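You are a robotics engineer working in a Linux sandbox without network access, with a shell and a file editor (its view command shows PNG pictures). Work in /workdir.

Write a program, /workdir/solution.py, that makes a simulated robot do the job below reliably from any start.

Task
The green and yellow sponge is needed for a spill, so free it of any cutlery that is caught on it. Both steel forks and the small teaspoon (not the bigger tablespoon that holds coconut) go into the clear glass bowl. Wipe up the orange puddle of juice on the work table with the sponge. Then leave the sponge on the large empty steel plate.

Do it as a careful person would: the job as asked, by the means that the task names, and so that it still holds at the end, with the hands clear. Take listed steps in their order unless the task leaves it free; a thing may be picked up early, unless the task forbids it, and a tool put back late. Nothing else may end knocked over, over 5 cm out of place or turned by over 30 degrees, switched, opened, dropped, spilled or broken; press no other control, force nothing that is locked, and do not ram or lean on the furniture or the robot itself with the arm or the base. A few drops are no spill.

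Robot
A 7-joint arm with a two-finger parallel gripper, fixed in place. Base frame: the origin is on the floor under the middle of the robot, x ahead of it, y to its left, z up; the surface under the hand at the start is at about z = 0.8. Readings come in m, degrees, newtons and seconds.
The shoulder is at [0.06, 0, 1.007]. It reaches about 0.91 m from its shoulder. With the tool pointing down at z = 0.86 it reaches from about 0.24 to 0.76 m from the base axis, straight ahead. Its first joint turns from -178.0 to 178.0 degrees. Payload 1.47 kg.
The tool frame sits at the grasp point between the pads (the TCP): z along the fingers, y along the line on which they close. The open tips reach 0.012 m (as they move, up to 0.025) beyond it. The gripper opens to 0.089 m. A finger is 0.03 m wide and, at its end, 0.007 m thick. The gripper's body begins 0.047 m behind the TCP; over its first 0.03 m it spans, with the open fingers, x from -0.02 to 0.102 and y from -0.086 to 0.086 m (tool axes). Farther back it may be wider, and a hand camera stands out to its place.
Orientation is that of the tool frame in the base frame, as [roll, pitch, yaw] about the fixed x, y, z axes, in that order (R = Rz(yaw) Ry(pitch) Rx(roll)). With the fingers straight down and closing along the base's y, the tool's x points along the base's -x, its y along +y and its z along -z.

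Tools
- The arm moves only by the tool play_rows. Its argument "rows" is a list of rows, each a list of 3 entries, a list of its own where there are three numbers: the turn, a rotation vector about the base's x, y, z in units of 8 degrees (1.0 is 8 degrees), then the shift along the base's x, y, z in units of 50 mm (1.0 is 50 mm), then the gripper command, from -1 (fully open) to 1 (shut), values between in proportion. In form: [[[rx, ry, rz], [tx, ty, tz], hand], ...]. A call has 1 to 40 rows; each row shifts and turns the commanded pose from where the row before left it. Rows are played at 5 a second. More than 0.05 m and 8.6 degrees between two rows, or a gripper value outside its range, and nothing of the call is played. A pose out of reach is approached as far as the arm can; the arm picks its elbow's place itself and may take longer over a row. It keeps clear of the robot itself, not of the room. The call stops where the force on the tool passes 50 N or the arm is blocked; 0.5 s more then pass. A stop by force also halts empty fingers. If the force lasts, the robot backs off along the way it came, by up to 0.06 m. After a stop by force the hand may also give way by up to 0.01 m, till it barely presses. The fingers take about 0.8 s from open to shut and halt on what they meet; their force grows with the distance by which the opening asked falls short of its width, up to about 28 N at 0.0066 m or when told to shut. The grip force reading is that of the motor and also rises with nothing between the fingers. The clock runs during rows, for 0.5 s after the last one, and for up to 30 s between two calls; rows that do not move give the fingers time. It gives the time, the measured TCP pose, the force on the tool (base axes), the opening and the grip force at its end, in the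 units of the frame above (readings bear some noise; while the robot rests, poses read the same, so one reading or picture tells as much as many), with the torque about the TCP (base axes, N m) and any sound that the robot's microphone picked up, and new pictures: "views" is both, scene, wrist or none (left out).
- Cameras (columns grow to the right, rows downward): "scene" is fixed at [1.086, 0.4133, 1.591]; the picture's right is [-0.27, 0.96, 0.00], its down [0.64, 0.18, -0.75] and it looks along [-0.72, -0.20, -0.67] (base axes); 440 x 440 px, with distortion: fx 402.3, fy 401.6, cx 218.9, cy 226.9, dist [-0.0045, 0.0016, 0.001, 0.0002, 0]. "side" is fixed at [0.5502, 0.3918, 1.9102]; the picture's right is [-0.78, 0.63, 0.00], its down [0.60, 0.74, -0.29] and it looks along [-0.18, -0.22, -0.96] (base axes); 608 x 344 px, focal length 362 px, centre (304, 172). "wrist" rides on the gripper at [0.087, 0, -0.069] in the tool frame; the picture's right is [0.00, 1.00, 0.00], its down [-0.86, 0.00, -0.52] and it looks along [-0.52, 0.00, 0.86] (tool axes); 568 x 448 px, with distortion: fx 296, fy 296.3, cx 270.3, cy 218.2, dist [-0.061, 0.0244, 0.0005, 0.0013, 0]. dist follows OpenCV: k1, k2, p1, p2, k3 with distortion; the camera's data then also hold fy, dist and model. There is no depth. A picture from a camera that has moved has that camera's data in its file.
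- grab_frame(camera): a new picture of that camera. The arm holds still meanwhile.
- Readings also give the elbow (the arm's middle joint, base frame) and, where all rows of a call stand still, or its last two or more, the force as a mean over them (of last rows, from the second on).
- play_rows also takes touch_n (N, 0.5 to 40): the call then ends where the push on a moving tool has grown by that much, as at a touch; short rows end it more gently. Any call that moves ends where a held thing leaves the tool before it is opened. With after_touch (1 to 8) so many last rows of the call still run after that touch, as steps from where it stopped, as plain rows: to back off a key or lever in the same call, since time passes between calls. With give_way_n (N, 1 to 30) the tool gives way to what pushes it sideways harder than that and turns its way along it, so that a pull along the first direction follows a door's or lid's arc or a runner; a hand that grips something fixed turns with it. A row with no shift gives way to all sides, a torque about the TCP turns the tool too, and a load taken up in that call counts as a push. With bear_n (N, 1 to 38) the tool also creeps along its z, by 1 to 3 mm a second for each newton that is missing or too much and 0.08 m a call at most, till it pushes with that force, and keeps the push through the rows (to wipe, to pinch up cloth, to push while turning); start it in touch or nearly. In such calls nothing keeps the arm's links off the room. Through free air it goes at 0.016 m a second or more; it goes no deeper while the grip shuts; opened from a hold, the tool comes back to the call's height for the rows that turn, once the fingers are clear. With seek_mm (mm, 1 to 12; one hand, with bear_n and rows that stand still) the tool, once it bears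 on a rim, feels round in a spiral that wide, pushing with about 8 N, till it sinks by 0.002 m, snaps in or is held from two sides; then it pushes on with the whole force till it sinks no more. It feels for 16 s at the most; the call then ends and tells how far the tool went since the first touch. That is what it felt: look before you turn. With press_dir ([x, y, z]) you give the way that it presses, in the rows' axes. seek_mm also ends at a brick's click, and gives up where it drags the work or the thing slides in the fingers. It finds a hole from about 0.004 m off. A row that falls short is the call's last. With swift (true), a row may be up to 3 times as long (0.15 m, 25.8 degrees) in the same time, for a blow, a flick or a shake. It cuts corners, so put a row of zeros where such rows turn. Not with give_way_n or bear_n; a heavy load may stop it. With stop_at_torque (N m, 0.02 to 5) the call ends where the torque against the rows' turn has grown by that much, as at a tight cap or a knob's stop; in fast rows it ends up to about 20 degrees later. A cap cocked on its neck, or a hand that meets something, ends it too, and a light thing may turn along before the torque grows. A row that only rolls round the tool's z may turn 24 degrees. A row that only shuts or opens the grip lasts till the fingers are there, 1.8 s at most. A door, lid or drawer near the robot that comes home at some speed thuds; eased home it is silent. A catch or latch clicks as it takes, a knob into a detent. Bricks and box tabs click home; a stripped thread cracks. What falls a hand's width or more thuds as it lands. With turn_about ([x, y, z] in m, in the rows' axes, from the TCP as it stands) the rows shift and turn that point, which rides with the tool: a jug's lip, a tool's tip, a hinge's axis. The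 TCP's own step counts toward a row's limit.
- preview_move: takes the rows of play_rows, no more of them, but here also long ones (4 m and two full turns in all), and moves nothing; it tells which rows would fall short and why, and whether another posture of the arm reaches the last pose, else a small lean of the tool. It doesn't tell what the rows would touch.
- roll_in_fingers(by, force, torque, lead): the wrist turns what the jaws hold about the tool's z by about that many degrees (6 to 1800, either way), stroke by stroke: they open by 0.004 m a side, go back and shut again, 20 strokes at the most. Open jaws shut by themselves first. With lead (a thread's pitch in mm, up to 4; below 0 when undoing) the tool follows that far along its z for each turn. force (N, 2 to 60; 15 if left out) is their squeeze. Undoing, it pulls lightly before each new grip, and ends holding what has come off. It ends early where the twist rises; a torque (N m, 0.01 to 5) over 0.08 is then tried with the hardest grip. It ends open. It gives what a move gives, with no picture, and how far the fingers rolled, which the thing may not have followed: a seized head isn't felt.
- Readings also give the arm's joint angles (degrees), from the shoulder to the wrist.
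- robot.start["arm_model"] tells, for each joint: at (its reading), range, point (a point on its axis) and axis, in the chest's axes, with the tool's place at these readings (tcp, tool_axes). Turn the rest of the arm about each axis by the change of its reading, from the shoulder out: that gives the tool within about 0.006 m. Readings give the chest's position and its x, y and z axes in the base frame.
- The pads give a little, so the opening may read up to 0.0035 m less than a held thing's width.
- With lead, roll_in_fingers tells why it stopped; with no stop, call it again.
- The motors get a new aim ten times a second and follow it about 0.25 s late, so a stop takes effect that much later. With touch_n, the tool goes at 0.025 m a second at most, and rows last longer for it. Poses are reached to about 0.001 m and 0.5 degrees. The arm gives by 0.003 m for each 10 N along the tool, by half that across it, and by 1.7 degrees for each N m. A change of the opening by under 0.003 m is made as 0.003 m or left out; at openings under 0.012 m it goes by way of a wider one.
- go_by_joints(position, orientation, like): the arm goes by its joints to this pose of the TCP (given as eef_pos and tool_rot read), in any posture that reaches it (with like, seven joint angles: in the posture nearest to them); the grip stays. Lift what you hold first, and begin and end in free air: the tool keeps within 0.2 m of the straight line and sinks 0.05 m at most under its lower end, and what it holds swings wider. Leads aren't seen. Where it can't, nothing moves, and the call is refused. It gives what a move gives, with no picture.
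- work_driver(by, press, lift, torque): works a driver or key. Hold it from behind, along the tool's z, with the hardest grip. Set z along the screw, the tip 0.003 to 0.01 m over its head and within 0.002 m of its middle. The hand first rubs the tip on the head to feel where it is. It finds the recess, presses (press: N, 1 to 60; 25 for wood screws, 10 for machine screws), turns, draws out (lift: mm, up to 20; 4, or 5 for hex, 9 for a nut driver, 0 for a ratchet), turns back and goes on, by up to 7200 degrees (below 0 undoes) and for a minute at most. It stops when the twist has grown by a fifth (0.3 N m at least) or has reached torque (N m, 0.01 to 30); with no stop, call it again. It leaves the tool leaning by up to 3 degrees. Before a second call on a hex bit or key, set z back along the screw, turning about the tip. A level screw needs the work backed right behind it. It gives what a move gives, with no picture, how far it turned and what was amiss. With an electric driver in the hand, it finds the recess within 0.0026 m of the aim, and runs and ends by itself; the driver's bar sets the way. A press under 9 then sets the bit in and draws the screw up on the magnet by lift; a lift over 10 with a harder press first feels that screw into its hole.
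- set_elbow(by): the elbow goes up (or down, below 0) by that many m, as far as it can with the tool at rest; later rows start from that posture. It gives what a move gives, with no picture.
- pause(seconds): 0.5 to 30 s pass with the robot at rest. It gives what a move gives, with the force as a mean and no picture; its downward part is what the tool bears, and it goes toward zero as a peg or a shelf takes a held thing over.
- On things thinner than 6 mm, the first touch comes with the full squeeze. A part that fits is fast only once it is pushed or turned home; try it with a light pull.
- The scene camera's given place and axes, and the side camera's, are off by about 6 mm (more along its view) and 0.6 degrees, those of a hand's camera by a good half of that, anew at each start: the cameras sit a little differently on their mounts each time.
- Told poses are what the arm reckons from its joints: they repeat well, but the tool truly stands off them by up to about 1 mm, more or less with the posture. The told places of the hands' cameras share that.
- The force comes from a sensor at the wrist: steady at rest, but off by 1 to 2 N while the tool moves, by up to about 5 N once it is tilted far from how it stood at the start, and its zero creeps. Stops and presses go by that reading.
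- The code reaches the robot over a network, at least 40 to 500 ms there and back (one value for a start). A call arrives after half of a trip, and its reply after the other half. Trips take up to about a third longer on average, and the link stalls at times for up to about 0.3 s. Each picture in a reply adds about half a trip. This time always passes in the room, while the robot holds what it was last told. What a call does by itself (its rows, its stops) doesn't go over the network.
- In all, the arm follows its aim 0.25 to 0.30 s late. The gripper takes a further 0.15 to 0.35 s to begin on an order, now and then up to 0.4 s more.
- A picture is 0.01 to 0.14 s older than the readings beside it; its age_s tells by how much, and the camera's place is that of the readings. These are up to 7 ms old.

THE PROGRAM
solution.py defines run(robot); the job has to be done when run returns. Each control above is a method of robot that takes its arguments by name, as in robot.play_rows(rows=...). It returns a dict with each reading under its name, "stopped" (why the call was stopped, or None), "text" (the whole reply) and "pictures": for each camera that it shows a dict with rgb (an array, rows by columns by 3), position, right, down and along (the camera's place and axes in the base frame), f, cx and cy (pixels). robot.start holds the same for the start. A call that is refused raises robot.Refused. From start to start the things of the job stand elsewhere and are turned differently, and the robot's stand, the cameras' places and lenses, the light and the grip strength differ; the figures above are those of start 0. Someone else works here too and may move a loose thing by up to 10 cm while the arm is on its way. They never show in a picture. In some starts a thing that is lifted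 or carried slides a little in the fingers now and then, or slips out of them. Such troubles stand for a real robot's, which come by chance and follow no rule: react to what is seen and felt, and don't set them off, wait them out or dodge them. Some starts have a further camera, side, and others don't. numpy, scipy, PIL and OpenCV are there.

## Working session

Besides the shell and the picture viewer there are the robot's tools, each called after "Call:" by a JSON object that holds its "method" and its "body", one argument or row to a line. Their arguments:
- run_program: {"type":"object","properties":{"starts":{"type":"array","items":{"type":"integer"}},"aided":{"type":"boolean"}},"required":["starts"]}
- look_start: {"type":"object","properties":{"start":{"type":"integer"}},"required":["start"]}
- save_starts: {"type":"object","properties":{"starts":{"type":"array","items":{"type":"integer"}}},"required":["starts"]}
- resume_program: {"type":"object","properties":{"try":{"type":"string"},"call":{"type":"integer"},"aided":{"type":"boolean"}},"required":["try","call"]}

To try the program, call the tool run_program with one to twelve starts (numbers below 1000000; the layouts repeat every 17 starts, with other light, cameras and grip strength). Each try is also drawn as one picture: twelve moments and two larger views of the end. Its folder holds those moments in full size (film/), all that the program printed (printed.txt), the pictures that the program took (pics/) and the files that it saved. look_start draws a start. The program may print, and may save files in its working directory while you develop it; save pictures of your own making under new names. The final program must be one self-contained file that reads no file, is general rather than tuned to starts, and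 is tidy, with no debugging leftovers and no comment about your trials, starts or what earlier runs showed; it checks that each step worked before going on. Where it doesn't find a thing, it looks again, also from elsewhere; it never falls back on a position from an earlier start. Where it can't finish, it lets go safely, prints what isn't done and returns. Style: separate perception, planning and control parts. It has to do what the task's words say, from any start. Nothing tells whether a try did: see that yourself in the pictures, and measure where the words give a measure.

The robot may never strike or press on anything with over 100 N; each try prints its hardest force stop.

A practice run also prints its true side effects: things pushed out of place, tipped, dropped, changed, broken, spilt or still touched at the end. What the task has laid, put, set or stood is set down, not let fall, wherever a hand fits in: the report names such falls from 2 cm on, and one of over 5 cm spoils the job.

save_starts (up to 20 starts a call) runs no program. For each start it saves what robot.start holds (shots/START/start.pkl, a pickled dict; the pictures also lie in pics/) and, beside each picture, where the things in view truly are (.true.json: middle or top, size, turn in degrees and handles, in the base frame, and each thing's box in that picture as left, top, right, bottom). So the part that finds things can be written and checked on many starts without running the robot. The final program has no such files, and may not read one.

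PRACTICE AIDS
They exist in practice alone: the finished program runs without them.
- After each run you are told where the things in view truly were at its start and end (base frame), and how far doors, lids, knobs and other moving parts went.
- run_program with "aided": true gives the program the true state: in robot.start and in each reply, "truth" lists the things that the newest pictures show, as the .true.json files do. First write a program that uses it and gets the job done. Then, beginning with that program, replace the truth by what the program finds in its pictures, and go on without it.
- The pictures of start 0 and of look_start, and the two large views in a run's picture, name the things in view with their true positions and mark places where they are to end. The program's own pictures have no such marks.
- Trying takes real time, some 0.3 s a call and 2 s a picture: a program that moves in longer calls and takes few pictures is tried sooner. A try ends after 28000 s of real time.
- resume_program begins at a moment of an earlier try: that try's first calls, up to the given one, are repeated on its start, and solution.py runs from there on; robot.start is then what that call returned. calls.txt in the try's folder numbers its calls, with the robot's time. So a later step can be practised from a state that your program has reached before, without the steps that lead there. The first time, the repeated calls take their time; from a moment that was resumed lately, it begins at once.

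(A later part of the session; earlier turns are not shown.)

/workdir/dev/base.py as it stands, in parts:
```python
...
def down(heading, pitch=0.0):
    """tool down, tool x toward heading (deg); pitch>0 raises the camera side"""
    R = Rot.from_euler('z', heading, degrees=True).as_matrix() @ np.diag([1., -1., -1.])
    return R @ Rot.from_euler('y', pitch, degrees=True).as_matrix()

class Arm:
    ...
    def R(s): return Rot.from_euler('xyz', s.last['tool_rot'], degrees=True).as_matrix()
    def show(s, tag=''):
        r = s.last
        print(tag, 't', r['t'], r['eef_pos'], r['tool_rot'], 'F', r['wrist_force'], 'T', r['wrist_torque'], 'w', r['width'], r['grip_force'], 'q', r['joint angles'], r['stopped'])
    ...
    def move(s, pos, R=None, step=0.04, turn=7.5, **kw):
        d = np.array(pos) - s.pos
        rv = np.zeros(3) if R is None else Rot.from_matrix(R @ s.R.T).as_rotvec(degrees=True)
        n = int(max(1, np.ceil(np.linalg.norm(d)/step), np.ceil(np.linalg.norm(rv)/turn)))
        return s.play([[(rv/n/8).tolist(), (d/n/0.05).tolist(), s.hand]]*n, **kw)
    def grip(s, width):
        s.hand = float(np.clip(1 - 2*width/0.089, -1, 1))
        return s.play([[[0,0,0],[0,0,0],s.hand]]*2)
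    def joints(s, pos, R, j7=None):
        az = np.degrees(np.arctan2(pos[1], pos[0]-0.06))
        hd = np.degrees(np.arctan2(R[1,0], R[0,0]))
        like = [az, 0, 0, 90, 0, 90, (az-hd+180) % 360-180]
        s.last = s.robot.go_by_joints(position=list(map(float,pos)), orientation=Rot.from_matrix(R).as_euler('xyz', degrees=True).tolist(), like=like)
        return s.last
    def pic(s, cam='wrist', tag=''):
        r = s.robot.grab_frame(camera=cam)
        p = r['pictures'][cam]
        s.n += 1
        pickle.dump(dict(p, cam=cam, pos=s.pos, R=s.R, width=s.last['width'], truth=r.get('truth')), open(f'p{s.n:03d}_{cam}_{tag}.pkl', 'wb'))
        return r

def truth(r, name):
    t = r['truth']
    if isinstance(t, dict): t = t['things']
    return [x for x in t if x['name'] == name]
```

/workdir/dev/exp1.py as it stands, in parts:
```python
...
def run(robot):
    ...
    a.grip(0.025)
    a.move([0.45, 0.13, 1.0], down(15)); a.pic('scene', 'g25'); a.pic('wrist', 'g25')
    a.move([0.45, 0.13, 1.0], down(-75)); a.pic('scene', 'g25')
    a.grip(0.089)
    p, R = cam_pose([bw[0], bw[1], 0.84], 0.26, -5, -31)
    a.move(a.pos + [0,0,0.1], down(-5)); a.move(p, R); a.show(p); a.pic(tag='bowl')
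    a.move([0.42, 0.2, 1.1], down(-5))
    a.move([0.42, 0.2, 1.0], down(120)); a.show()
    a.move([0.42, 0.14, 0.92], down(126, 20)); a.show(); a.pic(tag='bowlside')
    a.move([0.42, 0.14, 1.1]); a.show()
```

Call:
{"method": "run_program", "body": {
  "starts": [0],
  "aided": true
}}

```text
start 0: the program crashed; ended at 0 s after 1 calls; force stops 0; side effects: sponge was laid on the spill, not wiped over it; picture: runs/002_start0/film.png
truly, at the start (base frame, m): fork middle [0.364, 0.262, 0.838], turned -45.0 degrees; glass mixing bowl middle [0.563, -0.045, 0.844], turned -107.0 degrees; teaspoon middle [0.34, 0.232, 0.838], turned -45.0 degrees; fork middle [0.403, 0.431, 0.811], turned -119.0 degrees; sponge middle [0.347, 0.247, 0.816]; draining plate middle [0.297, 0.58, 0.809], turned -45.0 degrees; pulse button middle [0.43, 0.687, 0.874], slid to -0.0 (shut 0.0, open 0.004); speed dial middle [0.389, 0.721, 0.868], turned to 0.0 degrees (shut 0.0, open 135.0); lid latch middle [0.614, 0.381, 0.904], slid to 0.0 (shut 0.0, open 0.009); grinder jar lid middle [0.53, 0.601, 0.823], turned -45.0 degrees; kitchen scale tare button middle [0.114, 0.688, 0.819], slid to -0.0 (shut 0.0, open 0.002); drive coupler middle [0.473, 0.785, 0.954], turned to -0.0 degrees (shut 0.0, open 360.0)
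truly, at the end (base frame, m): fork middle [0.364, 0.262, 0.838], turned -45.0 degrees; glass mixing bowl middle [0.563, -0.045, 0.844], turned -107.0 degrees; teaspoon middle [0.34, 0.232, 0.838], turned -45.0 degrees; fork middle [0.403, 0.431, 0.811], turned -119.0 degrees; sponge middle [0.347, 0.247, 0.816]; draining plate middle [0.297, 0.58, 0.809], turned -45.0 degrees; pulse button middle [0.43, 0.687, 0.874], slid to -0.0 (shut 0.0, open 0.004); speed dial middle [0.389, 0.721, 0.868], turned to 0.0 degrees (shut 0.0, open 135.0); lid latch middle [0.614, 0.381, 0.904], slid to 0.0 (shut 0.0, open 0.009); grinder jar lid middle [0.53, 0.601, 0.823], turned -45.0 degrees; kitchen scale tare button middle [0.114, 0.688, 0.819], slid to -0.0 (shut 0.0, open 0.002); drive coupler middle [0.473, 0.785, 0.954], turned to -0.0 degrees (shut 0.0, open 360.0)
truly, parts that move: pulse button slides from 0 (shut) to 4 (open) mm: -0 at the start, -0 to -0 on the way, -0 at the end; speed dial turns from 0 (shut) to 135 (open) degrees: 0 at the start, 0 to 0 on the way, 0 at the end; lid latch slides from 0 (shut) to 9 (open) mm: 0 at the start, 0 to 0 on the way, 0 at the end; kitchen scale tare button slides from 0 (shut) to 2 (open) mm: -0 at the start, -0 to -0 on the way, -0 at the end; drive coupler turns from 0 (shut) to 360 (open) degrees: -0 at the start, -0 to -0 on the way, -0 at the end
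size': [0.195, 0.025, 0.022], 'yaw': -119.0, 'tilt': 0, 'foot_top_z': [0.8, 0.822], 'handles': [[0.416, 0.455, 0.807]]}, {'name': 'sponge', 'centre': [0.347, 0.247, 0.816], 'corners': [[0.4, 0.237, 0.828], [0.336, 0.3, 0.829], [0.294, 0.258, 0.829], [0.357, 0.194, 0.828]], 'top_z': 0.832}, {'name': 'draining plate', 'centre': [0.297, 0.58, 0.809], 'size': [0.21, 0.205, 0.019], 'yaw': -45.0, 'tilt': 0, 'foot_top_z': [0.8, 0.819]}, {'name': 'pulse button', 'centre': [0.43, 0.687, 0.874], 'handles': [[0.428, 0.684, 0.874]], 'moves': 'slides', 'axis': [0.71, 0.71, 0.0], 'now': -0.0, 'shut_open': [0.0, 0.004]}, {'name': 'speed dial', 'centre': [0.389, 0.721, 0.868], 'handles': [[0.384, 0.716, 0.868]], 'moves': 'turns', 'axis': [0.71, 0.71, 0.0], 'pivot': [0.394, 0.726, 0.868], 'now': 0.0, 'shut_open': [0.0, 135.0]}, {'name': 'lid latch', 'centre': [0.614, 0.381, 0.904], 'handles': [[0.603, 0.392, 0.903]], 'moves': 'slides', 'axis': [0.7, -0.71, 0.0], 'now': 0.0, 'shut_open': [0.0, 0.009]}, {'name': 'grinder jar lid', 'centre': [0.53, 0.601, 0.823], 'size': [0.119, 0.119, 0.047], 'yaw': -45.0, 'tilt': 0, 'foot_top_z': [0.8, 0.847], 'handles': [[0.53, 0.601, 0.838]]}, {'name': 'kitchen scale tare button', 'centre': [0.114, 0.688, 0.819], 'handles': [[0.114, 0.688, 0.821]], 'moves': 'slides', 'axis': [0.0, 0.0, -1.0], 'now': -0.0, 'shut_open': [0.0, 0.002]}, {'name': 'drive coupler', 'centre': [0.473, 0.785, 0.954], 'moves': 'turns', 'axis': [0.0, 0.0, 1.0], 'pivot': [0.473, 0.785, 0.8], 'now': -0.0, 'shut_open': [0.0, 360.0]}]
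['Refused', 'start']
Traceback (most recent call last):
  File "solution.py", line 63, in run
    r = a.joints(p, R); print(r['text']); print(r.keys()); a.show(p)
  File "solution.py", line 36, in joints
    s.last = s.robot.go_by_joints(position=list(map(float,pos)), orientation=Rot.from_matrix(R).as_euler('xyz', degrees=True).tolist(), like=like)
             ~~~~~~~~~~~~~~~~~~~~^^^^^^^^^^^^^^^^^^^^^^^^^^^^^^^^^^^^^^^^^^^^^^^^^^^^^^^^^^^^^^^^^^^^^^^^^^^^^^^^^^^^^^^^^^^^^^^^^^^^^^^^^^^^^^^^^
Refused: it found no way there; nothing moved
```

```bash
cd /workdir; sed -i 's/, -31)/, 31)/g; s/down(126, 20)/down(126, -20)/; /print(robot.start\[.truth.\])/d' dev/exp1.py; cat dev/base.py dev/exp1.py > solution.py
```

```text
(no output)
```

Call:
{"method": "run_program", "body": {
  "starts": [0],
  "aided": true
}}

```text
start 0: the program ran to its end; ended at 75 s after 48 calls; force stops 0; side effects: sponge was laid on the spill, not wiped over it; picture: runs/003_start0/film.png
truly, at the start (base frame, m): fork middle [0.364, 0.262, 0.838], turned -45.0 degrees; glass mixing bowl middle [0.563, -0.045, 0.844], turned -107.0 degrees; teaspoon middle [0.34, 0.232, 0.838], turned -45.0 degrees; fork middle [0.403, 0.431, 0.811], turned -119.0 degrees; sponge middle [0.347, 0.247, 0.816]; draining plate middle [0.297, 0.58, 0.809], turned -45.0 degrees; pulse button middle [0.43, 0.687, 0.874], slid to -0.0 (shut 0.0, open 0.004); speed dial middle [0.389, 0.721, 0.868], turned to 0.0 degrees (shut 0.0, open 135.0); lid latch middle [0.614, 0.381, 0.904], slid to 0.0 (shut 0.0, open 0.009); grinder jar lid middle [0.53, 0.601, 0.823], turned -45.0 degrees; kitchen scale tare button middle [0.114, 0.688, 0.819], slid to -0.0 (shut 0.0, open 0.002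); drive coupler middle [0.473, 0.785, 0.954], turned to -0.0 degrees (shut 0.0, open 360.0)
truly, at the end (base frame, m): fork middle [0.364, 0.262, 0.838], turned -45.0 degrees; glass mixing bowl middle [0.563, -0.045, 0.844], turned -107.0 degrees; teaspoon middle [0.34, 0.232, 0.838], turned -45.0 degrees; fork middle [0.403, 0.431, 0.811], turned -119.0 degrees; sponge middle [0.347, 0.247, 0.816]; draining plate middle [0.297, 0.58, 0.809], turned -45.0 degrees; lid latch middle [0.614, 0.381, 0.904], slid to 0.0 (shut 0.0, open 0.009); grinder jar middle [0.665, 0.329, 0.856], turned -45.0 degrees; jar spindle middle [0.681, 0.312, 0.831], turned to -0.0 degrees (shut 0.0, open 360.0); coconut slice middle [0.744, 0.21, 0.806], turned -56.0 degrees; coconut slice middle [0.755, 0.206, 0.811], turned -57.0 degrees
truly, parts that move: pulse button slides from 0 (shut) to 4 (open) mm: -0 at the start, -0 to -0 on the way, -0 at the end; speed dial turns from 0 (shut) to 135 (open) degrees: 0 at the start, 0 to 0 on the way, 0 at the end; lid latch slides from 0 (shut) to 9 (open) mm: 0 at the start, 0 to 0 on the way, 0 at the end; kitchen scale tare button slides from 0 (shut) to 2 (open) mm: -0 at the start, -0 to -0 on the way, -0 at the end; drive coupler turns from 0 (shut) to 360 (open) degrees: -0 at the start, -0 to -0 on the way, -0 at the end; jar spindle turns from 0 (shut) to 360 (open) degrees: -0 at the start, -0 to -0 on the way, -0 at the end
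447] [179.6, -0.2, 45.0] F [0.4, -0.1, 0.0] T [0.02, 0.07, 0.0] w 0.0248 0.1 q [-7.0, -0.2, 25.5, 139.5, -0.4, 40.4, -26.2] None
 t 34.0 [0.4504, 0.1305, 0.8396] [-179.8, 0.1, 45.1] F [0.0, -0.3, 0.3] T [0.02, -0.01, -0.01] w 0.0248 0.1 q [-7.0, 0.9, 25.4, 139.2, -0.4, 40.1, -26.4] None
touch t 36.2 [0.4501, 0.13, 0.8252] [-179.8, 0.0, 45.1] F [-0.3, 0.0, 0.6] T [0.01, 0.0, 0.01] w 0.0248 0.0 q [-6.9, 3.0, 25.2, 139.9, -1.8, 37.6, -25.4] stopped in row 7: the force on the tool changed by as much as was asked; the commanded pose now lies on the row's line, as far along as the tool got
0.012 t 38.8 [0.4503, 0.1298, 0.8448] [-179.8, 0.0, 45.0] F [-0.1, 0.1, -0.2] T [-0.01, -0.02, 0.0] w 0.012 0.1 q [-6.9, 0.1, 25.3, 139.0, 0.2, 41.0, -26.9] None
 t 39.8 [0.4497, 0.1298, 0.8398] [179.9, 0.3, 45.0] F [0.1, 0.1, 0.1] T [-0.01, 0.01, 0.0] w 0.012 0.1 q [-6.8, 0.8, 25.3, 139.3, -0.9, 40.2, -25.8] None
touch t 42.1 [0.4501, 0.13, 0.8253] [179.9, 0.3, 45.0] F [0.0, -0.4, 0.8] T [0.01, 0.07, 0.01] w 0.012 0.1 q [-6.6, 3.0, 25.1, 139.9, -2.5, 37.7, -24.6] stopped in row 8: the force on the tool changed by as much as was asked; the commanded pose now lies on the row's line, as far along as the tool got
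0.0 t 44.7 [0.4497, 0.1304, 0.8455] [179.8, 0.3, 45.0] F [0.2, -0.1, 0.2] T [0.0, 0.02, 0.0] w 0.0 22.9 q [-6.6, 0.0, 25.2, 139.0, -0.4, 41.2, -26.1] None
 t 45.7 [0.4501, 0.1299, 0.84] [-179.7, 0.1, 45.1] F [0.0, -0.1, 0.1] T [0.01, -0.01, 0.0] w 0.0 22.6 q [-6.7, 0.8, 25.0, 139.2, -0.2, 40.2, -26.6] None
touch t 47.9 [0.4505, 0.1298, 0.8243] [-179.8, 0.0, 45.0] F [-0.1, -0.2, 1.0] T [0.01, -0.02, 0.0] w 0.0 22.4 q [-6.6, 3.1, 24.8, 139.9, -1.8, 37.4, -25.4] stopped in row 7: the force on the tool changed by as much as was asked; the commanded pose now lies on the row's line, as far along as the tool got
[ 0.52550239 -0.04171938  0.99604714] t 64.1 [0.5255, -0.0425, 0.9966] [-179.8, -30.7, -5.0] F [0.5, -0.2, 1.9] T [0.01, 0.16, 0.0] w 0.0888 0.1 q [-14.3, -20.0, 9.2, 144.3, 7.8, 24.9, -6.1] None
 t 71.2 [0.4202, 0.2005, 1.0006] [-179.8, 0.4, 120.6] F [-0.1, -0.3, -0.2] T [0.04, -0.01, 0.0] w 0.0888 0.1 q [10.0, -12.6, 17.8, 124.0, 3.7, 68.3, -94.6] None
 t 72.6 [0.4191, 0.14, 0.9203] [-180.0, 19.7, 125.5] F [0.4, 0.0, 0.8] T [0.01, 0.09, -0.02] w 0.0888 0.0 q [4.4, -15.5, 25.5, 141.8, -16.7, 51.3, -85.9] None
 t 74.8 [0.4201, 0.1395, 1.0987] [-180.0, 19.7, 125.6] F [0.7, -0.2, 0.0] T [0.03, 0.09, -0.02] w 0.0888 0.0 q [6.6, -22.1, 21.2, 118.3, -11.9, 79.4, -97.2] None
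```

```bash
cd /workdir; ls runs/003_start0 runs/003_start0/*/ | head -70; head -60 runs/003_start0/printed.txt | cut -c1-260; head -20 runs/003_start0/calls.txt | cut -c1-200
```

```text
runs/003_start0:
calls.txt
film
film.png
p001_wrist_high.pkl
p002_wrist_sponge.pkl
p003_wrist_sponge.pkl
p004_wrist_fork.pkl
p005_scene_g25.pkl
p006_wrist_g25.pkl
p007_scene_g25.pkl
p008_wrist_bowl.pkl
p009_wrist_bowlside.pkl
pics
printed.txt
solution.py

runs/003_start0/film/:
00_0s.png
01_6s.png
02_11s.png
03_24s.png
04_30s.png
05_36s.png
06_42s.png
07_48s.png
08_53s.png
09_62s.png
10_71s.png
11_75s.png

runs/003_start0/pics/:
000_scene.json
000_scene.png
000_side.json
000_side.png
000_wrist.json
000_wrist.png
002_wrist.json
002_wrist.png
004_wrist.json
004_wrist.png
007_wrist.json
007_wrist.png
009_wrist.json
009_wrist.png
044_scene.json
044_scene.png
045_wrist.json
045_wrist.png
047_scene.json
047_scene.png
052_wrist.json
052_wrist.png
057_wrist.json
057_wrist.png
['Refused', 'start']
t: 2.7
eef_pos: [0.3206, 0.2209, 1.116]
tool_rot: [-179.9, -31.0, 44.6]
wrist_force: [-0.3, 0.2, 1.7]
wrist_torque: [-0.12, 0.06, -0.02]
width: 0.0888
grip_force: 0.1
joint angles: [16.8, -53.3, 13.6, 143.8, 22.6, 59.9, -23.1]
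elbow: [-0.139, -0.047, 1.223]
chest position: [0.0, 0.0001, 1.0072]
chest axes: [[1.0, 0.0, 0.0], [0.0, 1.0, -0.0001], [0.0, 0.0001, 1.0]]
dict_keys(['stopped', 'text', 't', 'eef_pos', 'tool_rot', 'wrist_force', 'wrist_torque', 'width', 'grip_force', 'joint angles', 'elbow', 'chest position', 'chest axes', 'truth', 'pictures'])
[0.32099096 0.22099096 1.11604714] t 2.7 [0.3206, 0.2209, 1.116] [-179.9, -31.0, 44.6] F [-0.3, 0.2, 1.7] T [-0.12, 0.06, -0.02] w 0.0888 0.1 q [16.8, -53.3, 13.6, 143.8, 22.6, 59.9, -23.1] None
taken dict_keys(['stopped', 'text', 'taken', 'truth', 'pictures'])
[0.32053567 0.22053567 0.99604714] t 4.6 [0.3206, 0.2199, 0.9958] [179.9, -31.0, 45.3] F [-0.2, -0.5, 1.8] T [-0.05, 0.07, 0.02] w 0.0888 0.1 q [21.7, -53.0, 16.9, 163.1, 28.8, 40.4, -27.0] None
[0.32015625 0.22015625 0.89604714] t 6.3 [0.3204, 0.2211, 0.8958] [179.9, -31.0, 45.3] F [-0.1, -0.2, 2.1] T [-0.11, 0.11, 0.01] w 0.0888 0.0 q [31.1, -37.6, 17.5, 173.5, 39.1, 14.5, -32.8] None
[0.37623214 0.40423214 0.91604714] t 8.5 [0.3765, 0.4045, 0.916] [179.9, -30.7, 44.7] F [-0.2, -0.2, 1.9] T [-0.08, 0.08, 0.0] w 0.0888 0.0 q [-8.3, -3.9, 60.5, 141.6, -6.2, 9.9, 14.2] None
 t 11.5 [0.4505, 0.129, 1.0005] [-179.9, -0.4, 45.1] F [0.1, -0.3, -0.1] T [0.03, 0.02, 0.0] w 0.0888 0.1 q [-8.3, -13.9, 24.2, 124.7, 6.4, 67.8, -32.2] None
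0.089 t 12.7 [0.4504, 0.1291, 1.0003] [-180.0, -0.3, 45.1] F [0.2, -0.1, 0.1] T [0.01, 0.04, 0.0] w 0.0888 0.1 q [-8.3, -13.8, 24.3, 124.7, 6.3, 67.8, -32.1] None
 t 14.8 [0.4495, 0.1308, 0.84] [-179.8, 0.1, 45.1] F [-0.2, -0.1, -0.1] T [0.01, -0.03, 0.0] w 0.0888 0.0 q [-7.6, 0.7, 26.0, 139.3, -0.2, 40.2, -26.5] None
touch t 17.8 [0.4498, 0.1301, 0.8125] [-179.8, 0.0, 45.1] F [-0.3, 0.0, 0.5] T [0.02, -0.04, 0.0] w 0.0888 0.1 q [-7.3, 4.9, 25.5, 140.4, -3.4, 35.3, -24.2] stopped in row 11: the force on the tool changed by as much as was asked; the commanded pose now lies o
t: 17.8
eef_pos: [0.4498, 0.1301, 0.8125]
tool_rot: [-179.8, 0.0, 45.1]
wrist_force: [-0.3, 0.0, 0.5]
wrist_torque: [0.02, -0.04, 0.0]
width: 0.0888
grip_force: 0.1
joint angles: [-7.3, 4.9, 25.5, 140.4, -3.4, 35.3, -24.2]
elbow: [0.135, 0.013, 1.2951]
joints allow a turn about the tool's z of: [200.0, -150.0]
chest position: [0.0, 0.0001, 1.0072]
chest axes: [[1.0, 0.0, 0.0], [0.0, 1.0, 0.0], [0.0, 0.0, 1.0]]
stopped in row 11: the force on the tool changed by as much as was asked; the commanded pose now lies on the row's line, as far along as the tool got
0.06 t 20.4 [0.4497, 0.1296, 0.8325] [-179.7, 0.0, 45.1] F [-0.2, 0.1, -0.1] T [0.0, -0.03, -0.01] w 0.0601 0.0 q [-7.4, 1.8, 25.7, 139.7, -0.9, 38.8, -26.1] None
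 t 21.5 [0.4509, 0.1299, 0.84] [-179.8, 0.0, 45.1] F [0.2, -0.1, 0.2] T [0.02, 0.03, -0.01] w 0.0601 0.0 q [-7.4, 0.9, 25.7, 139.2, -0.3, 40.1, -26.5] None
touch t 23.9 [0.4498, 0.1299, 0.8213] [-179.8, 0.0, 45.0] F [0.5, 0.4, 0.4] T [-0.04, 0.04, 0.01] w 0.0601 0.3 q [-7.2, 3.5, 25.5, 140.1, -2.2, 36.9, -25.0] stopped in row 8: the force on the tool changed by as much as was asked; the commanded pose now lies on
0.04 t 26.8 [0.4494, 0.1299, 0.8411] [-179.8, 0.0, 45.0] F [0.2, -0.2, -0.1] T [0.03, 0.03, -0.01] w 0.04 0.0 q [-7.2, 0.5, 25.6, 139.4, 0.0, 40.4, -26.7] None
 t 27.8 [0.4501, 0.1305, 0.8401] [179.6, -0.2, 45.1] F [-0.1, -0.2, 0.3] T [0.03, -0.02, 0.0] w 0.04 0.1 q [-7.1, 0.5, 25.7, 139.7, -0.8, 39.6, -25.8] None
touch t 30.1 [0.4495, 0.1301, 0.8243] [179.6, -0.1, 45.0] F [-0.4, -0.2, 0.6] T [-0.01, -0.02, 0.0] w 0.04 0.3 q [-7.0, 2.8, 25.5, 140.4, -2.5, 36.8, -24.6] stopped in row 8: the force on the tool changed by as much as was asked; the commanded pose now lies on
0.025 t 32.7 [0.45, 0.1302, 0.8447] [179.6, -0.2, 45.0] F [0.4, -0.1, 0.0] T [0.02, 0.07, 0.0] w 0.0248 0.1 q [-7.0, -0.2, 25.5, 139.5, -0.4, 40.4, -26.2] None
 t 34.0 [0.4504, 0.1305, 0.8396] [-179.8, 0.1, 45.1] F [0.0, -0.3, 0.3] T [0.02, -0.01, -0.01] w 0.0248 0.1 q [-7.0, 0.9, 25.4, 139.2, -0.4, 40.1, -26.4] None
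touch t 36.2 [0.4501, 0.13, 0.8252] [-179.8, 0.0, 45.1] F [-0.3, 0.0, 0.6] T [0.01, 0.0, 0.01] w 0.0248 0.0 q [-6.9, 3.0, 25.2, 139.9, -1.8, 37.6, -25.4] stopped in row 7: the force on the tool changed by as much as was asked; the commanded pose now lies on th
0.012 t 38.8 [0.4503, 0.1298, 0.8448] [-179.8, 0.0, 45.0] F [-0.1, 0.1, -0.2] T [-0.01, -0.02, 0.0] w 0.012 0.1 q [-6.9, 0.1, 25.3, 139.0, 0.2, 41.0, -26.9] None
 t 39.8 [0.4497, 0.1298, 0.8398] [179.9, 0.3, 45.0] F [0.1, 0.1, 0.1] T [-0.01, 0.01, 0.0] w 0.012 0.1 q [-6.8, 0.8, 25.3, 139.3, -0.9, 40.2, -25.8] None
touch t 42.1 [0.4501, 0.13, 0.8253] [179.9, 0.3, 45.0] F [0.0, -0.4, 0.8] T [0.01, 0.07, 0.01] w 0.012 0.1 q [-6.6, 3.0, 25.1, 139.9, -2.5, 37.7, -24.6] stopped in row 8: the force on the tool changed by as much as was asked; the commanded pose now lies on the
0.0 t 44.7 [0.4497, 0.1304, 0.8455] [179.8, 0.3, 45.0] F [0.2, -0.1, 0.2] T [0.0, 0.02, 0.0] w 0.0 22.9 q [-6.6, 0.0, 25.2, 139.0, -0.4, 41.2, -26.1] None
 t 45.7 [0.4501, 0.1299, 0.84] [-179.7, 0.1, 45.1] F [0.0, -0.1, 0.1] T [0.01, -0.01, 0.0] w 0.0 22.6 q [-6.7, 0.8, 25.0, 139.2, -0.2, 40.2, -26.6] None
touch t 47.9 [0.4505, 0.1298, 0.8243] [-179.8, 0.0, 45.0] F [-0.1, -0.2, 1.0] T [0.01, -0.02, 0.0] w 0.0 22.4 q [-6.6, 3.1, 24.8, 139.9, -1.8, 37.4, -25.4] stopped in row 7: the force on the tool changed by as much as was asked; the commanded pose now lies on 
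[ 0.52550239 -0.04171938  0.99604714] t 64.1 [0.5255, -0.0425, 0.9966] [-179.8, -30.7, -5.0] F [0.5, -0.2, 1.9] T [0.01, 0.16, 0.0] w 0.0888 0.1 q [-14.3, -20.0, 9.2, 144.3, 7.8, 24.9, -6.1] None
 t 71.2 [0.4202, 0.2005, 1.0006] [-179.8, 0.4, 120.6] F [-0.1, -0.3, -0.2] T [0.04, -0.01, 0.0] w 0.0888 0.1 q [10.0, -12.6, 17.8, 124.0, 3.7, 68.3, -94.6] None
 t 72.6 [0.4191, 0.14, 0.9203] [-180.0, 19.7, 125.5] F [0.4, 0.0, 0.8] T [0.01, 0.09, -0.02] w 0.0888 0.0 q [4.4, -15.5, 25.5, 141.8, -16.7, 51.3, -85.9] None
 t 74.8 [0.4201, 0.1395, 1.0987] [-180.0, 19.7, 125.6] F [0.7, -0.2, 0.0] T [0.03, 0.09, -0.02] w 0.0888 0.0 q [6.6, -22.1, 21.2, 118.3, -11.9, 79.4, -97.2] None
1 2.7 s go_by_joints
2 3.0 s grab_frame
3 4.6 s play_rows
4 4.8 s grab_frame
5 6.3 s play_rows
6 6.6 s grab_frame
7 8.5 s play_rows
8 8.8 s grab_frame
9 11.5 s play_rows
10 12.7 s play_rows
11 14.8 s play_rows
12 17.8 s play_rows
13 18.8 s play_rows
14 20.4 s play_rows
15 21.5 s play_rows
16 23.9 s play_rows
17 24.9 s play_rows
18 26.8 s play_rows
19 27.8 s play_rows
20 30.1 s play_rows
```

```bash
cd /workdir; cat > dev/grid.py <<'E'
import sys, cv2, numpy as np
def grid(ims, cols, out, w=None):
    H=max(i.shape[0] for i in ims); W=max(i.shape[1] for i in ims)
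    rows=(len(ims)+cols-1)//cols
    o=np.zeros((rows*H,cols*W,3),np.uint8)
    for k,i in enumerate(ims):
        if i.ndim==2: i=np.dstack([i]*3)
        o[k//cols*H:k//cols*H+i.shape[0],k%cols*W:k%cols*W+i.shape[1]]=i
    if w: o=cv2.resize(o,None,fx=w/o.shape[1],fy=w/o.shape[1],interpolation=cv2.INTER_AREA)
    cv2.imwrite(out,o)
if __name__=='__main__':
    ims=[cv2.imread(f) for f in sys.argv[3:]]
    for i,f in zip(ims,sys.argv[3:]): cv2.putText(i,f.split('/')[-1][:-4],(4,14),0,0.45,(0,255,255),1)
    grid(ims,int(sys.argv[1]),'dev/g.png',int(sys.argv[2]))
E
python3 dev/grid.py 3 0 runs/003_start0/pics/0{02,04,07,09,44,45,47,52,57}*.png
```

```text
(no output)
```

View /workdir/dev/g.png

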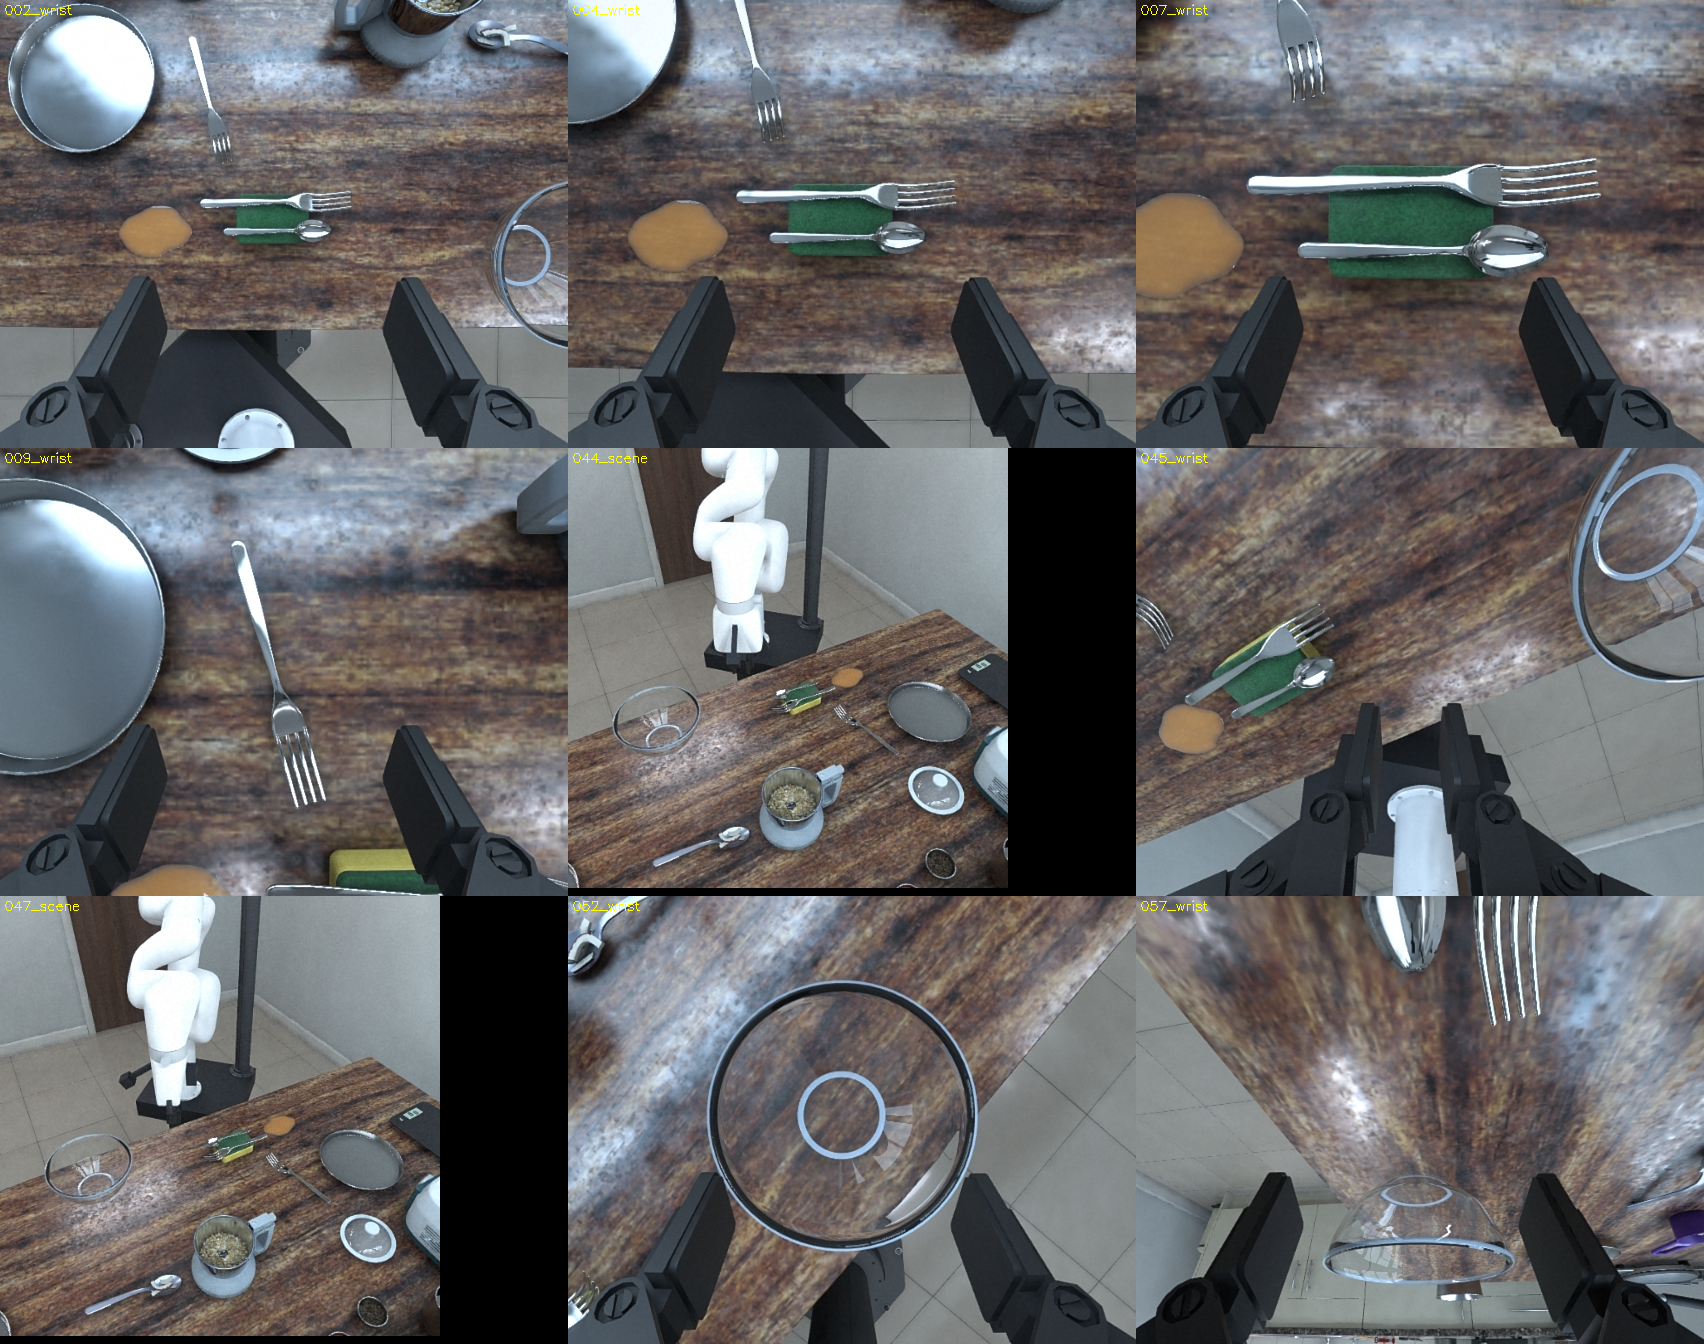

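```bash
cd /workdir; cat > dev/cam.py <<'E'
import numpy as np, cv2, pickle, json
class View:
    def __init__(s,p):
        s.rgb=p['rgb']; s.c=np.array(p['position'],float)
        s.A=np.array([p['right'],p['down'],p['along']],float)
        s.f=np.array([p['f'],p.get('fy',p['f'])]); s.pp=np.array([p['cx'],p['cy']])
        s.d=np.array(p.get('dist',[0]*5),float); s.p=p
    def project(s,P):
        q=(np.asarray(P,float)-s.c)@s.A.T
        z=np.maximum(q[...,2],1e-3); x=q[...,0]/z; y=q[...,1]/z; r=x*x+y*y
        k1,k2,p1,p2,k3=s.d; g=1+r*(k1+r*(k2+r*k3))
        return np.stack([x*g+2*p1*x*y+p2*(r+2*x*x),y*g+p1*(r+2*y*y)+2*p2*x*y],-1)*s.f+s.pp
    def ray(s,uv):
        K=np.array([[s.f[0],0,s.pp[0]],[0,s.f[1],s.pp[1]],[0,0,1]])
        n=cv2.undistortPoints(np.asarray(uv,float).reshape(-1,1,2),K,s.d).reshape(-1,2)
        return np.c_[n,np.ones(len(n))]@s.A
    def hit(s,uv,z):
        d=s.ray(uv); return s.c+d*((z-s.c[2])/d[:,2:])
    def sample(s,P):
        uv=s.project(P).astype(np.float32)
        return cv2.remap(s.rgb,uv[...,0],uv[...,1],cv2.INTER_CUBIC)
def load(f): return View(pickle.load(open(f,'rb')))
def plane(o,u,v,ur,vr,res):
    a=np.arange(ur[0],ur[1],res); b=np.arange(vr[0],vr[1],res)
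    return np.array(o)+a[None,:,None]*np.array(u)+b[:,None,None]*np.array(v)
def ticks(im,ur,vr,res,step=0.01):
    im=im.copy()
    for x in np.arange(np.ceil(ur[0]/step-1e-6),ur[1]/step):
        px=int(round((x*step-ur[0])/res)); cv2.line(im,(px,0),(px,8 if x%5 else im.shape[0]),(0,255,0),1)
        if x%5==0: cv2.putText(im,'%d'%round(x*step*1000),(px+2,20),0,0.4,(255,255,0))
    for y in np.arange(np.ceil(vr[0]/step-1e-6),vr[1]/step):
        py=int(round((y*step-vr[0])/res)); cv2.line(im,(0,py),(8 if y%5 else im.shape[1],py),(0,255,0),1)
        if y%5==0: cv2.putText(im,'%d'%round(y*step*1000),(10,py-2),0,0.4,(255,255,0))
    return im
E
cat > dev/t1.py <<'E'
import sys; sys.path.insert(0,'dev')
from cam import *; from grid import grid
d='runs/003_start0/'
v=load(d+'p009_wrist_bowlside.pkl')
b=np.array([0.563,-0.045,0.8]); dirn=b-v.c; dirn[2]=0; dirn/=np.linalg.norm(dirn); u=np.cross(dirn,[0,0,1])
ur,vr,res=(-0.12,0.12),(-0.12,0.03),0.0003
im=v.sample(plane(b,u,[0,0,-1],ur,vr,res))
for r,z in [(0.0965,0.089),(0.038,0.0),(0.055,0.01),(0.068,0.02),(0.082,0.04),(0.09,0.06)]:
    t=np.linspace(0,2*np.pi,60); P=b+np.c_[r*np.cos(t),r*np.sin(t),0*t+z]
    k=((b-v.c)@dirn)/((P-v.c)@dirn); Q=v.c+(P-v.c)*k[:,None]-b
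    for q in Q: cv2.circle(im,(int((q@u-ur[0])/res),int((-q[2]-vr[0])/res)),1,(255,0,0),-1)
ims=[ticks(im,ur,vr,res)]
v=load(d+'p003_wrist_sponge.pkl'); e=np.array([1,-1,0])/2**.5; n=np.array([-1,-1,0])/2**.5
ur,vr=(-0.12,0.12),(-0.05,0.1)
ims.append(ticks(v.sample(plane([0.364,0.262,0.838],e,n,ur,vr,res)),ur,vr,res))
for f in ('p005_scene_g25.pkl','p007_scene_g25.pkl'):
    v=load(d+f); R=v.p['R']; 
    ur,vr=(-0.12,0.12),(-0.12,0.03)
    ims.append(ticks(v.sample(plane(v.p['pos'],R[:,1] if '5_' in f else R[:,0],R[:,2],(-0.16,0.16),(-0.17,0.03),0.0004)),(-0.16,0.16),(-0.17,0.03),0.0004))
grid([i[:,:,::-1] for i in ims],2,'dev/g.png')
E
python3 dev/t1.py
```

```text
(no output)
```

View /workdir/dev/g.png

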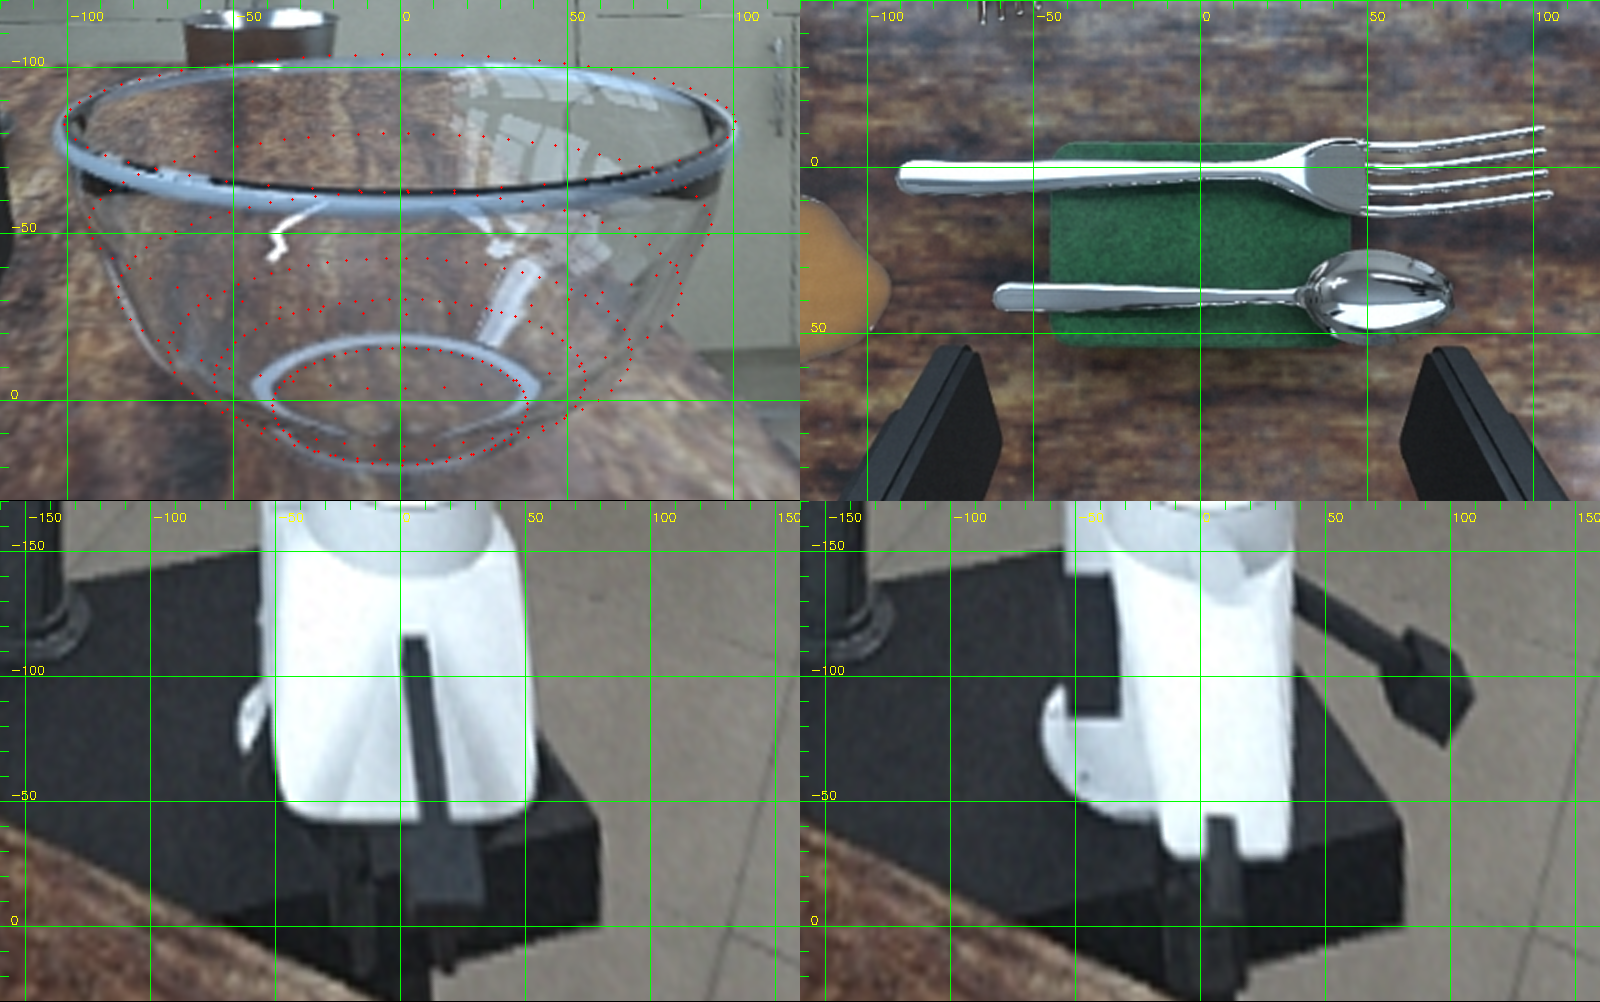

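```bash
cd /workdir; cat > dev/exp2.py <<'E'
def cam_pose(target, h, heading, pitch):
    R = down(heading, pitch)
    along = R @ np.array([-0.52, 0, 0.855])
    c = np.array(target) - along * h / -along[2]
    return c - R @ np.array([0.087, 0, -0.069]), R
def unit(d): return np.array([np.cos(np.radians(d)), np.sin(np.radians(d)), 0])
def tr(r):
    for t in r.get('truth', []):
        if t['name'] in ('fork','teaspoon','sponge','glass mixing bowl'): print('   ', t['name'], t['centre'], t.get('yaw'), t.get('tilt'), t.get('foot_top_z', t.get('corners')), t.get('handles'))

def run(robot):
    a = Arm(robot)
    sp = np.array(truth(robot.start, 'sponge')[0]['centre'])
    bw = np.array(truth(robot.start, 'glass mixing bowl')[0]['centre']); bw[2] = 0.8
    f1, f2 = sorted(truth(robot.start, 'fork'), key=lambda f: -f['centre'][2])
    ts = truth(robot.start, 'teaspoon')[0]
    p, R = cam_pose(f1['centre'], 0.075, 45, -25)
    a.joints(p + [0,0,0.15], R); a.move(p, R); a.show(); a.pic(tag='f1side')
    a.move(p + [0,0,0.15])
    p, R = cam_pose(f2['centre'], 0.085, -29, -25)
    a.move(p + [0,0,0.15], R); a.move(p, R); a.show(); a.pic(tag='f2side')
    a.move(p + [0,0,0.15])
    az = np.degrees(np.arctan2(bw[1], bw[0]-0.06))
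    for th, tilt, r0, dz, side in ((ts, 25, 0.02, 0.07, 0.0), (f1, 33, 0.055, 0.1, 25), (f2, 33, 0.055, 0.1, -25)):
        h = np.array(th['handles'][0]); hd = th['yaw'] + 180
        a.grip(0.028)
        a.joints(h + [0,0,0.15], down(hd)); a.pic(tag='above')
        a.move(h + [0,0,0.04], down(hd)); a.pic(tag='near')
        a.move(h + [0,0,0.012], step=0.003, touch_n=2); a.show('touch')
        a.move(a.pos + [0,0,0.0005])
        a.grip(0); a.show('grip'); tr(a.pic(tag='gripped'))
        a.move(a.pos + [0,0,0.05], step=0.01); a.show('lift'); tr(a.pic(tag='lifted'))
        a.move(a.pos + [0,0,0.12])
        R = down(az + side, tilt)
        g = bw + unit(az + side) * r0 + [0,0,dz]
        p = g - R[:,2] * 0.021
        a.move([p[0], p[1], 1.02], R); a.show('over'); tr(a.pic(tag='over'))
        a.move(p); a.show('in'); 
        a.move(p - [0,0,0.06], step=0.003, touch_n=2); a.show('touch'); tr(a.pic(tag='placed'))
        a.grip(0.025); a.show('open'); tr(a.pic(tag='released'))
        a.move(a.pos - R[:,2]*0.05, step=0.015); a.move(a.pos + [0,0,0.1]); tr(a.pic(tag='left'))
        a.move(a.pos, down(az + side))
    a.grip(0.089)
    a.move([sp[0], sp[1], 0.98], down(135)); tr(a.pic(tag='sponge'))
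E
cat dev/base.py dev/exp2.py > solution.py
```

```text
(no output)
```

Call:
{"method": "run_program", "body": {
  "starts": [0],
  "aided": true
}}

```text
start 0: the program ran to its end; ended at 122 s after 80 calls; force stops 0; side effects: sponge was laid on the spill, not wiped over it; picture: runs/004_start0/film.png
truly, at the start (base frame, m): fork middle [0.364, 0.262, 0.838], turned -45.0 degrees; glass mixing bowl middle [0.563, -0.045, 0.844], turned -107.0 degrees; teaspoon middle [0.34, 0.232, 0.838], turned -45.0 degrees; fork middle [0.403, 0.431, 0.811], turned -119.0 degrees; sponge middle [0.347, 0.247, 0.816]; draining plate middle [0.297, 0.58, 0.809], turned -45.0 degrees; pulse button middle [0.43, 0.687, 0.874], slid to -0.0 (shut 0.0, open 0.004); speed dial middle [0.389, 0.721, 0.868], turned to 0.0 degrees (shut 0.0, open 135.0); lid latch middle [0.614, 0.381, 0.904], slid to 0.0 (shut 0.0, open 0.009); grinder jar lid middle [0.53, 0.601, 0.823], turned -45.0 degrees; kitchen scale tare button middle [0.114, 0.688, 0.819], slid to -0.0 (shut 0.0, open 0.002); drive coupler middle [0.473, 0.785, 0.954], turned to -0.0 degrees (shut 0.0, open 360.0)
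truly, at the end (base frame, m): fork middle [0.595, -0.016, 0.865], turned -164.0 degrees; glass mixing bowl middle [0.563, -0.045, 0.844], turned -107.0 degrees; teaspoon middle [0.582, -0.052, 0.835], turned 164.0 degrees; fork middle [0.587, -0.058, 0.865], turned 152.0 degrees; sponge middle [0.344, 0.247, 0.816]; draining plate middle [0.297, 0.58, 0.809], turned -45.0 degrees; lid latch middle [0.614, 0.381, 0.904], slid to 0.0 (shut 0.0, open 0.009); grinder jar middle [0.665, 0.329, 0.856], turned -45.0 degrees; jar spindle middle [0.681, 0.312, 0.831], turned to -0.0 degrees (shut 0.0, open 360.0); grinder jar lid middle [0.53, 0.601, 0.823], turned -45.0 degrees; coconut slice middle [0.744, 0.21, 0.806], turned -56.0 degrees; coconut slice middle [0.755, 0.206, 0.811], turned -57.0 degrees
truly, parts that move: pulse button slides from 0 (shut) to 4 (open) mm: -0 at the start, -0 to -0 on the way, -0 at the end; speed dial turns from 0 (shut) to 135 (open) degrees: 0 at the start, 0 to 0 on the way, 0 at the end; lid latch slides from 0 (shut) to 9 (open) mm: 0 at the start, 0 to 0 on the way, 0 at the end; kitchen scale tare button slides from 0 (shut) to 2 (open) mm: -0 at the start, -0 to -0 on the way, -0 at the end; drive coupler turns from 0 (shut) to 360 (open) degrees: -0 at the start, -0 to -0 on the way, -0 at the end; jar spindle turns from 0 (shut) to 360 (open) degrees: -0 at the start, -0 to -0 on the way, -0 at the end
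0.355, 0.194, 0.817]] None
in t 103.4 [0.6001, -0.0669, 0.9168] [179.9, -32.7, -30.1] F [0.6, -0.5, 0.8] T [0.09, 0.14, 0.0] w 0.0096 28.1 q [26.9, 4.6, -33.6, 132.3, -37.4, 17.1, 57.6] None
touch t 106.2 [0.6003, -0.0662, 0.8938] [179.9, -32.7, -30.0] F [-0.1, 0.0, 1.7] T [0.06, 0.08, 0.02] w 0.0096 28.0 q [26.7, 8.0, -34.2, 133.0, -39.5, 13.1, 60.5] stopped in row 10: the force on the tool changed by as much as was asked; the commanded pose now lies on the row's line, as far along as the tool got
    fork [0.593, -0.032, 0.865] -166.0 73 [0.804, 0.926] [[0.616, -0.022, 0.877]]
    glass mixing bowl [0.563, -0.045, 0.844] -107.0 0 [0.8, 0.889] None
    teaspoon [0.58, -0.051, 0.833] 163.0 24 [0.798, 0.869] [[0.598, -0.056, 0.841]]
    fork [0.585, -0.057, 0.877] 150.0 18 [0.836, 0.918] [[0.608, -0.071, 0.882]]
    sponge [0.344, 0.247, 0.816] None None [[0.397, 0.237, 0.829], [0.333, 0.3, 0.819], [0.291, 0.257, 0.829], [0.355, 0.194, 0.817]] None
open t 108.5 [0.6004, -0.0664, 0.8938] [179.9, -32.7, -30.1] F [0.4, -0.2, 1.2] T [0.07, 0.13, -0.01] w 0.0248 0.2 q [26.7, 8.0, -34.2, 133.0, -39.4, 13.1, 60.4] None
    fork [0.595, -0.016, 0.865] -164.0 34 [0.801, 0.93] [[0.619, -0.009, 0.877]]
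    glass mixing bowl [0.563, -0.045, 0.844] -107.0 0 [0.8, 0.889] None
    teaspoon [0.582, -0.052, 0.835] 164.0 33 [0.794, 0.875] [[0.599, -0.057, 0.843]]
    fork [0.587, -0.058, 0.865] 152.0 30 [0.806, 0.923] [[0.61, -0.069, 0.875]]
    sponge [0.344, 0.247, 0.816] None None [[0.397, 0.237, 0.829], [0.333, 0.3, 0.819], [0.291, 0.257, 0.829], [0.355, 0.194, 0.817]] None
    fork [0.595, -0.016, 0.865] -164.0 34 [0.801, 0.93] [[0.619, -0.009, 0.877]]
    glass mixing bowl [0.563, -0.045, 0.844] -107.0 0 [0.8, 0.889] None
    teaspoon [0.582, -0.052, 0.835] 164.0 33 [0.794, 0.875] [[0.599, -0.057, 0.843]]
    fork [0.587, -0.058, 0.865] 152.0 30 [0.806, 0.923] [[0.61, -0.069, 0.875]]
    sponge [0.344, 0.247, 0.816] None None [[0.397, 0.237, 0.829], [0.333, 0.3, 0.819], [0.291, 0.257, 0.829], [0.355, 0.194, 0.817]] None
    fork [0.595, -0.016, 0.865] -164.0 34 [0.801, 0.93] [[0.619, -0.009, 0.877]]
    glass mixing bowl [0.563, -0.045, 0.844] -107.0 0 [0.8, 0.889] None
    teaspoon [0.582, -0.052, 0.835] 164.0 33 [0.794, 0.875] [[0.599, -0.057, 0.843]]
    fork [0.587, -0.058, 0.865] 152.0 30 [0.806, 0.923] [[0.61, -0.069, 0.875]]
    sponge [0.344, 0.247, 0.816] None None [[0.397, 0.237, 0.829], [0.333, 0.3, 0.819], [0.291, 0.257, 0.829], [0.355, 0.194, 0.817]] None
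```

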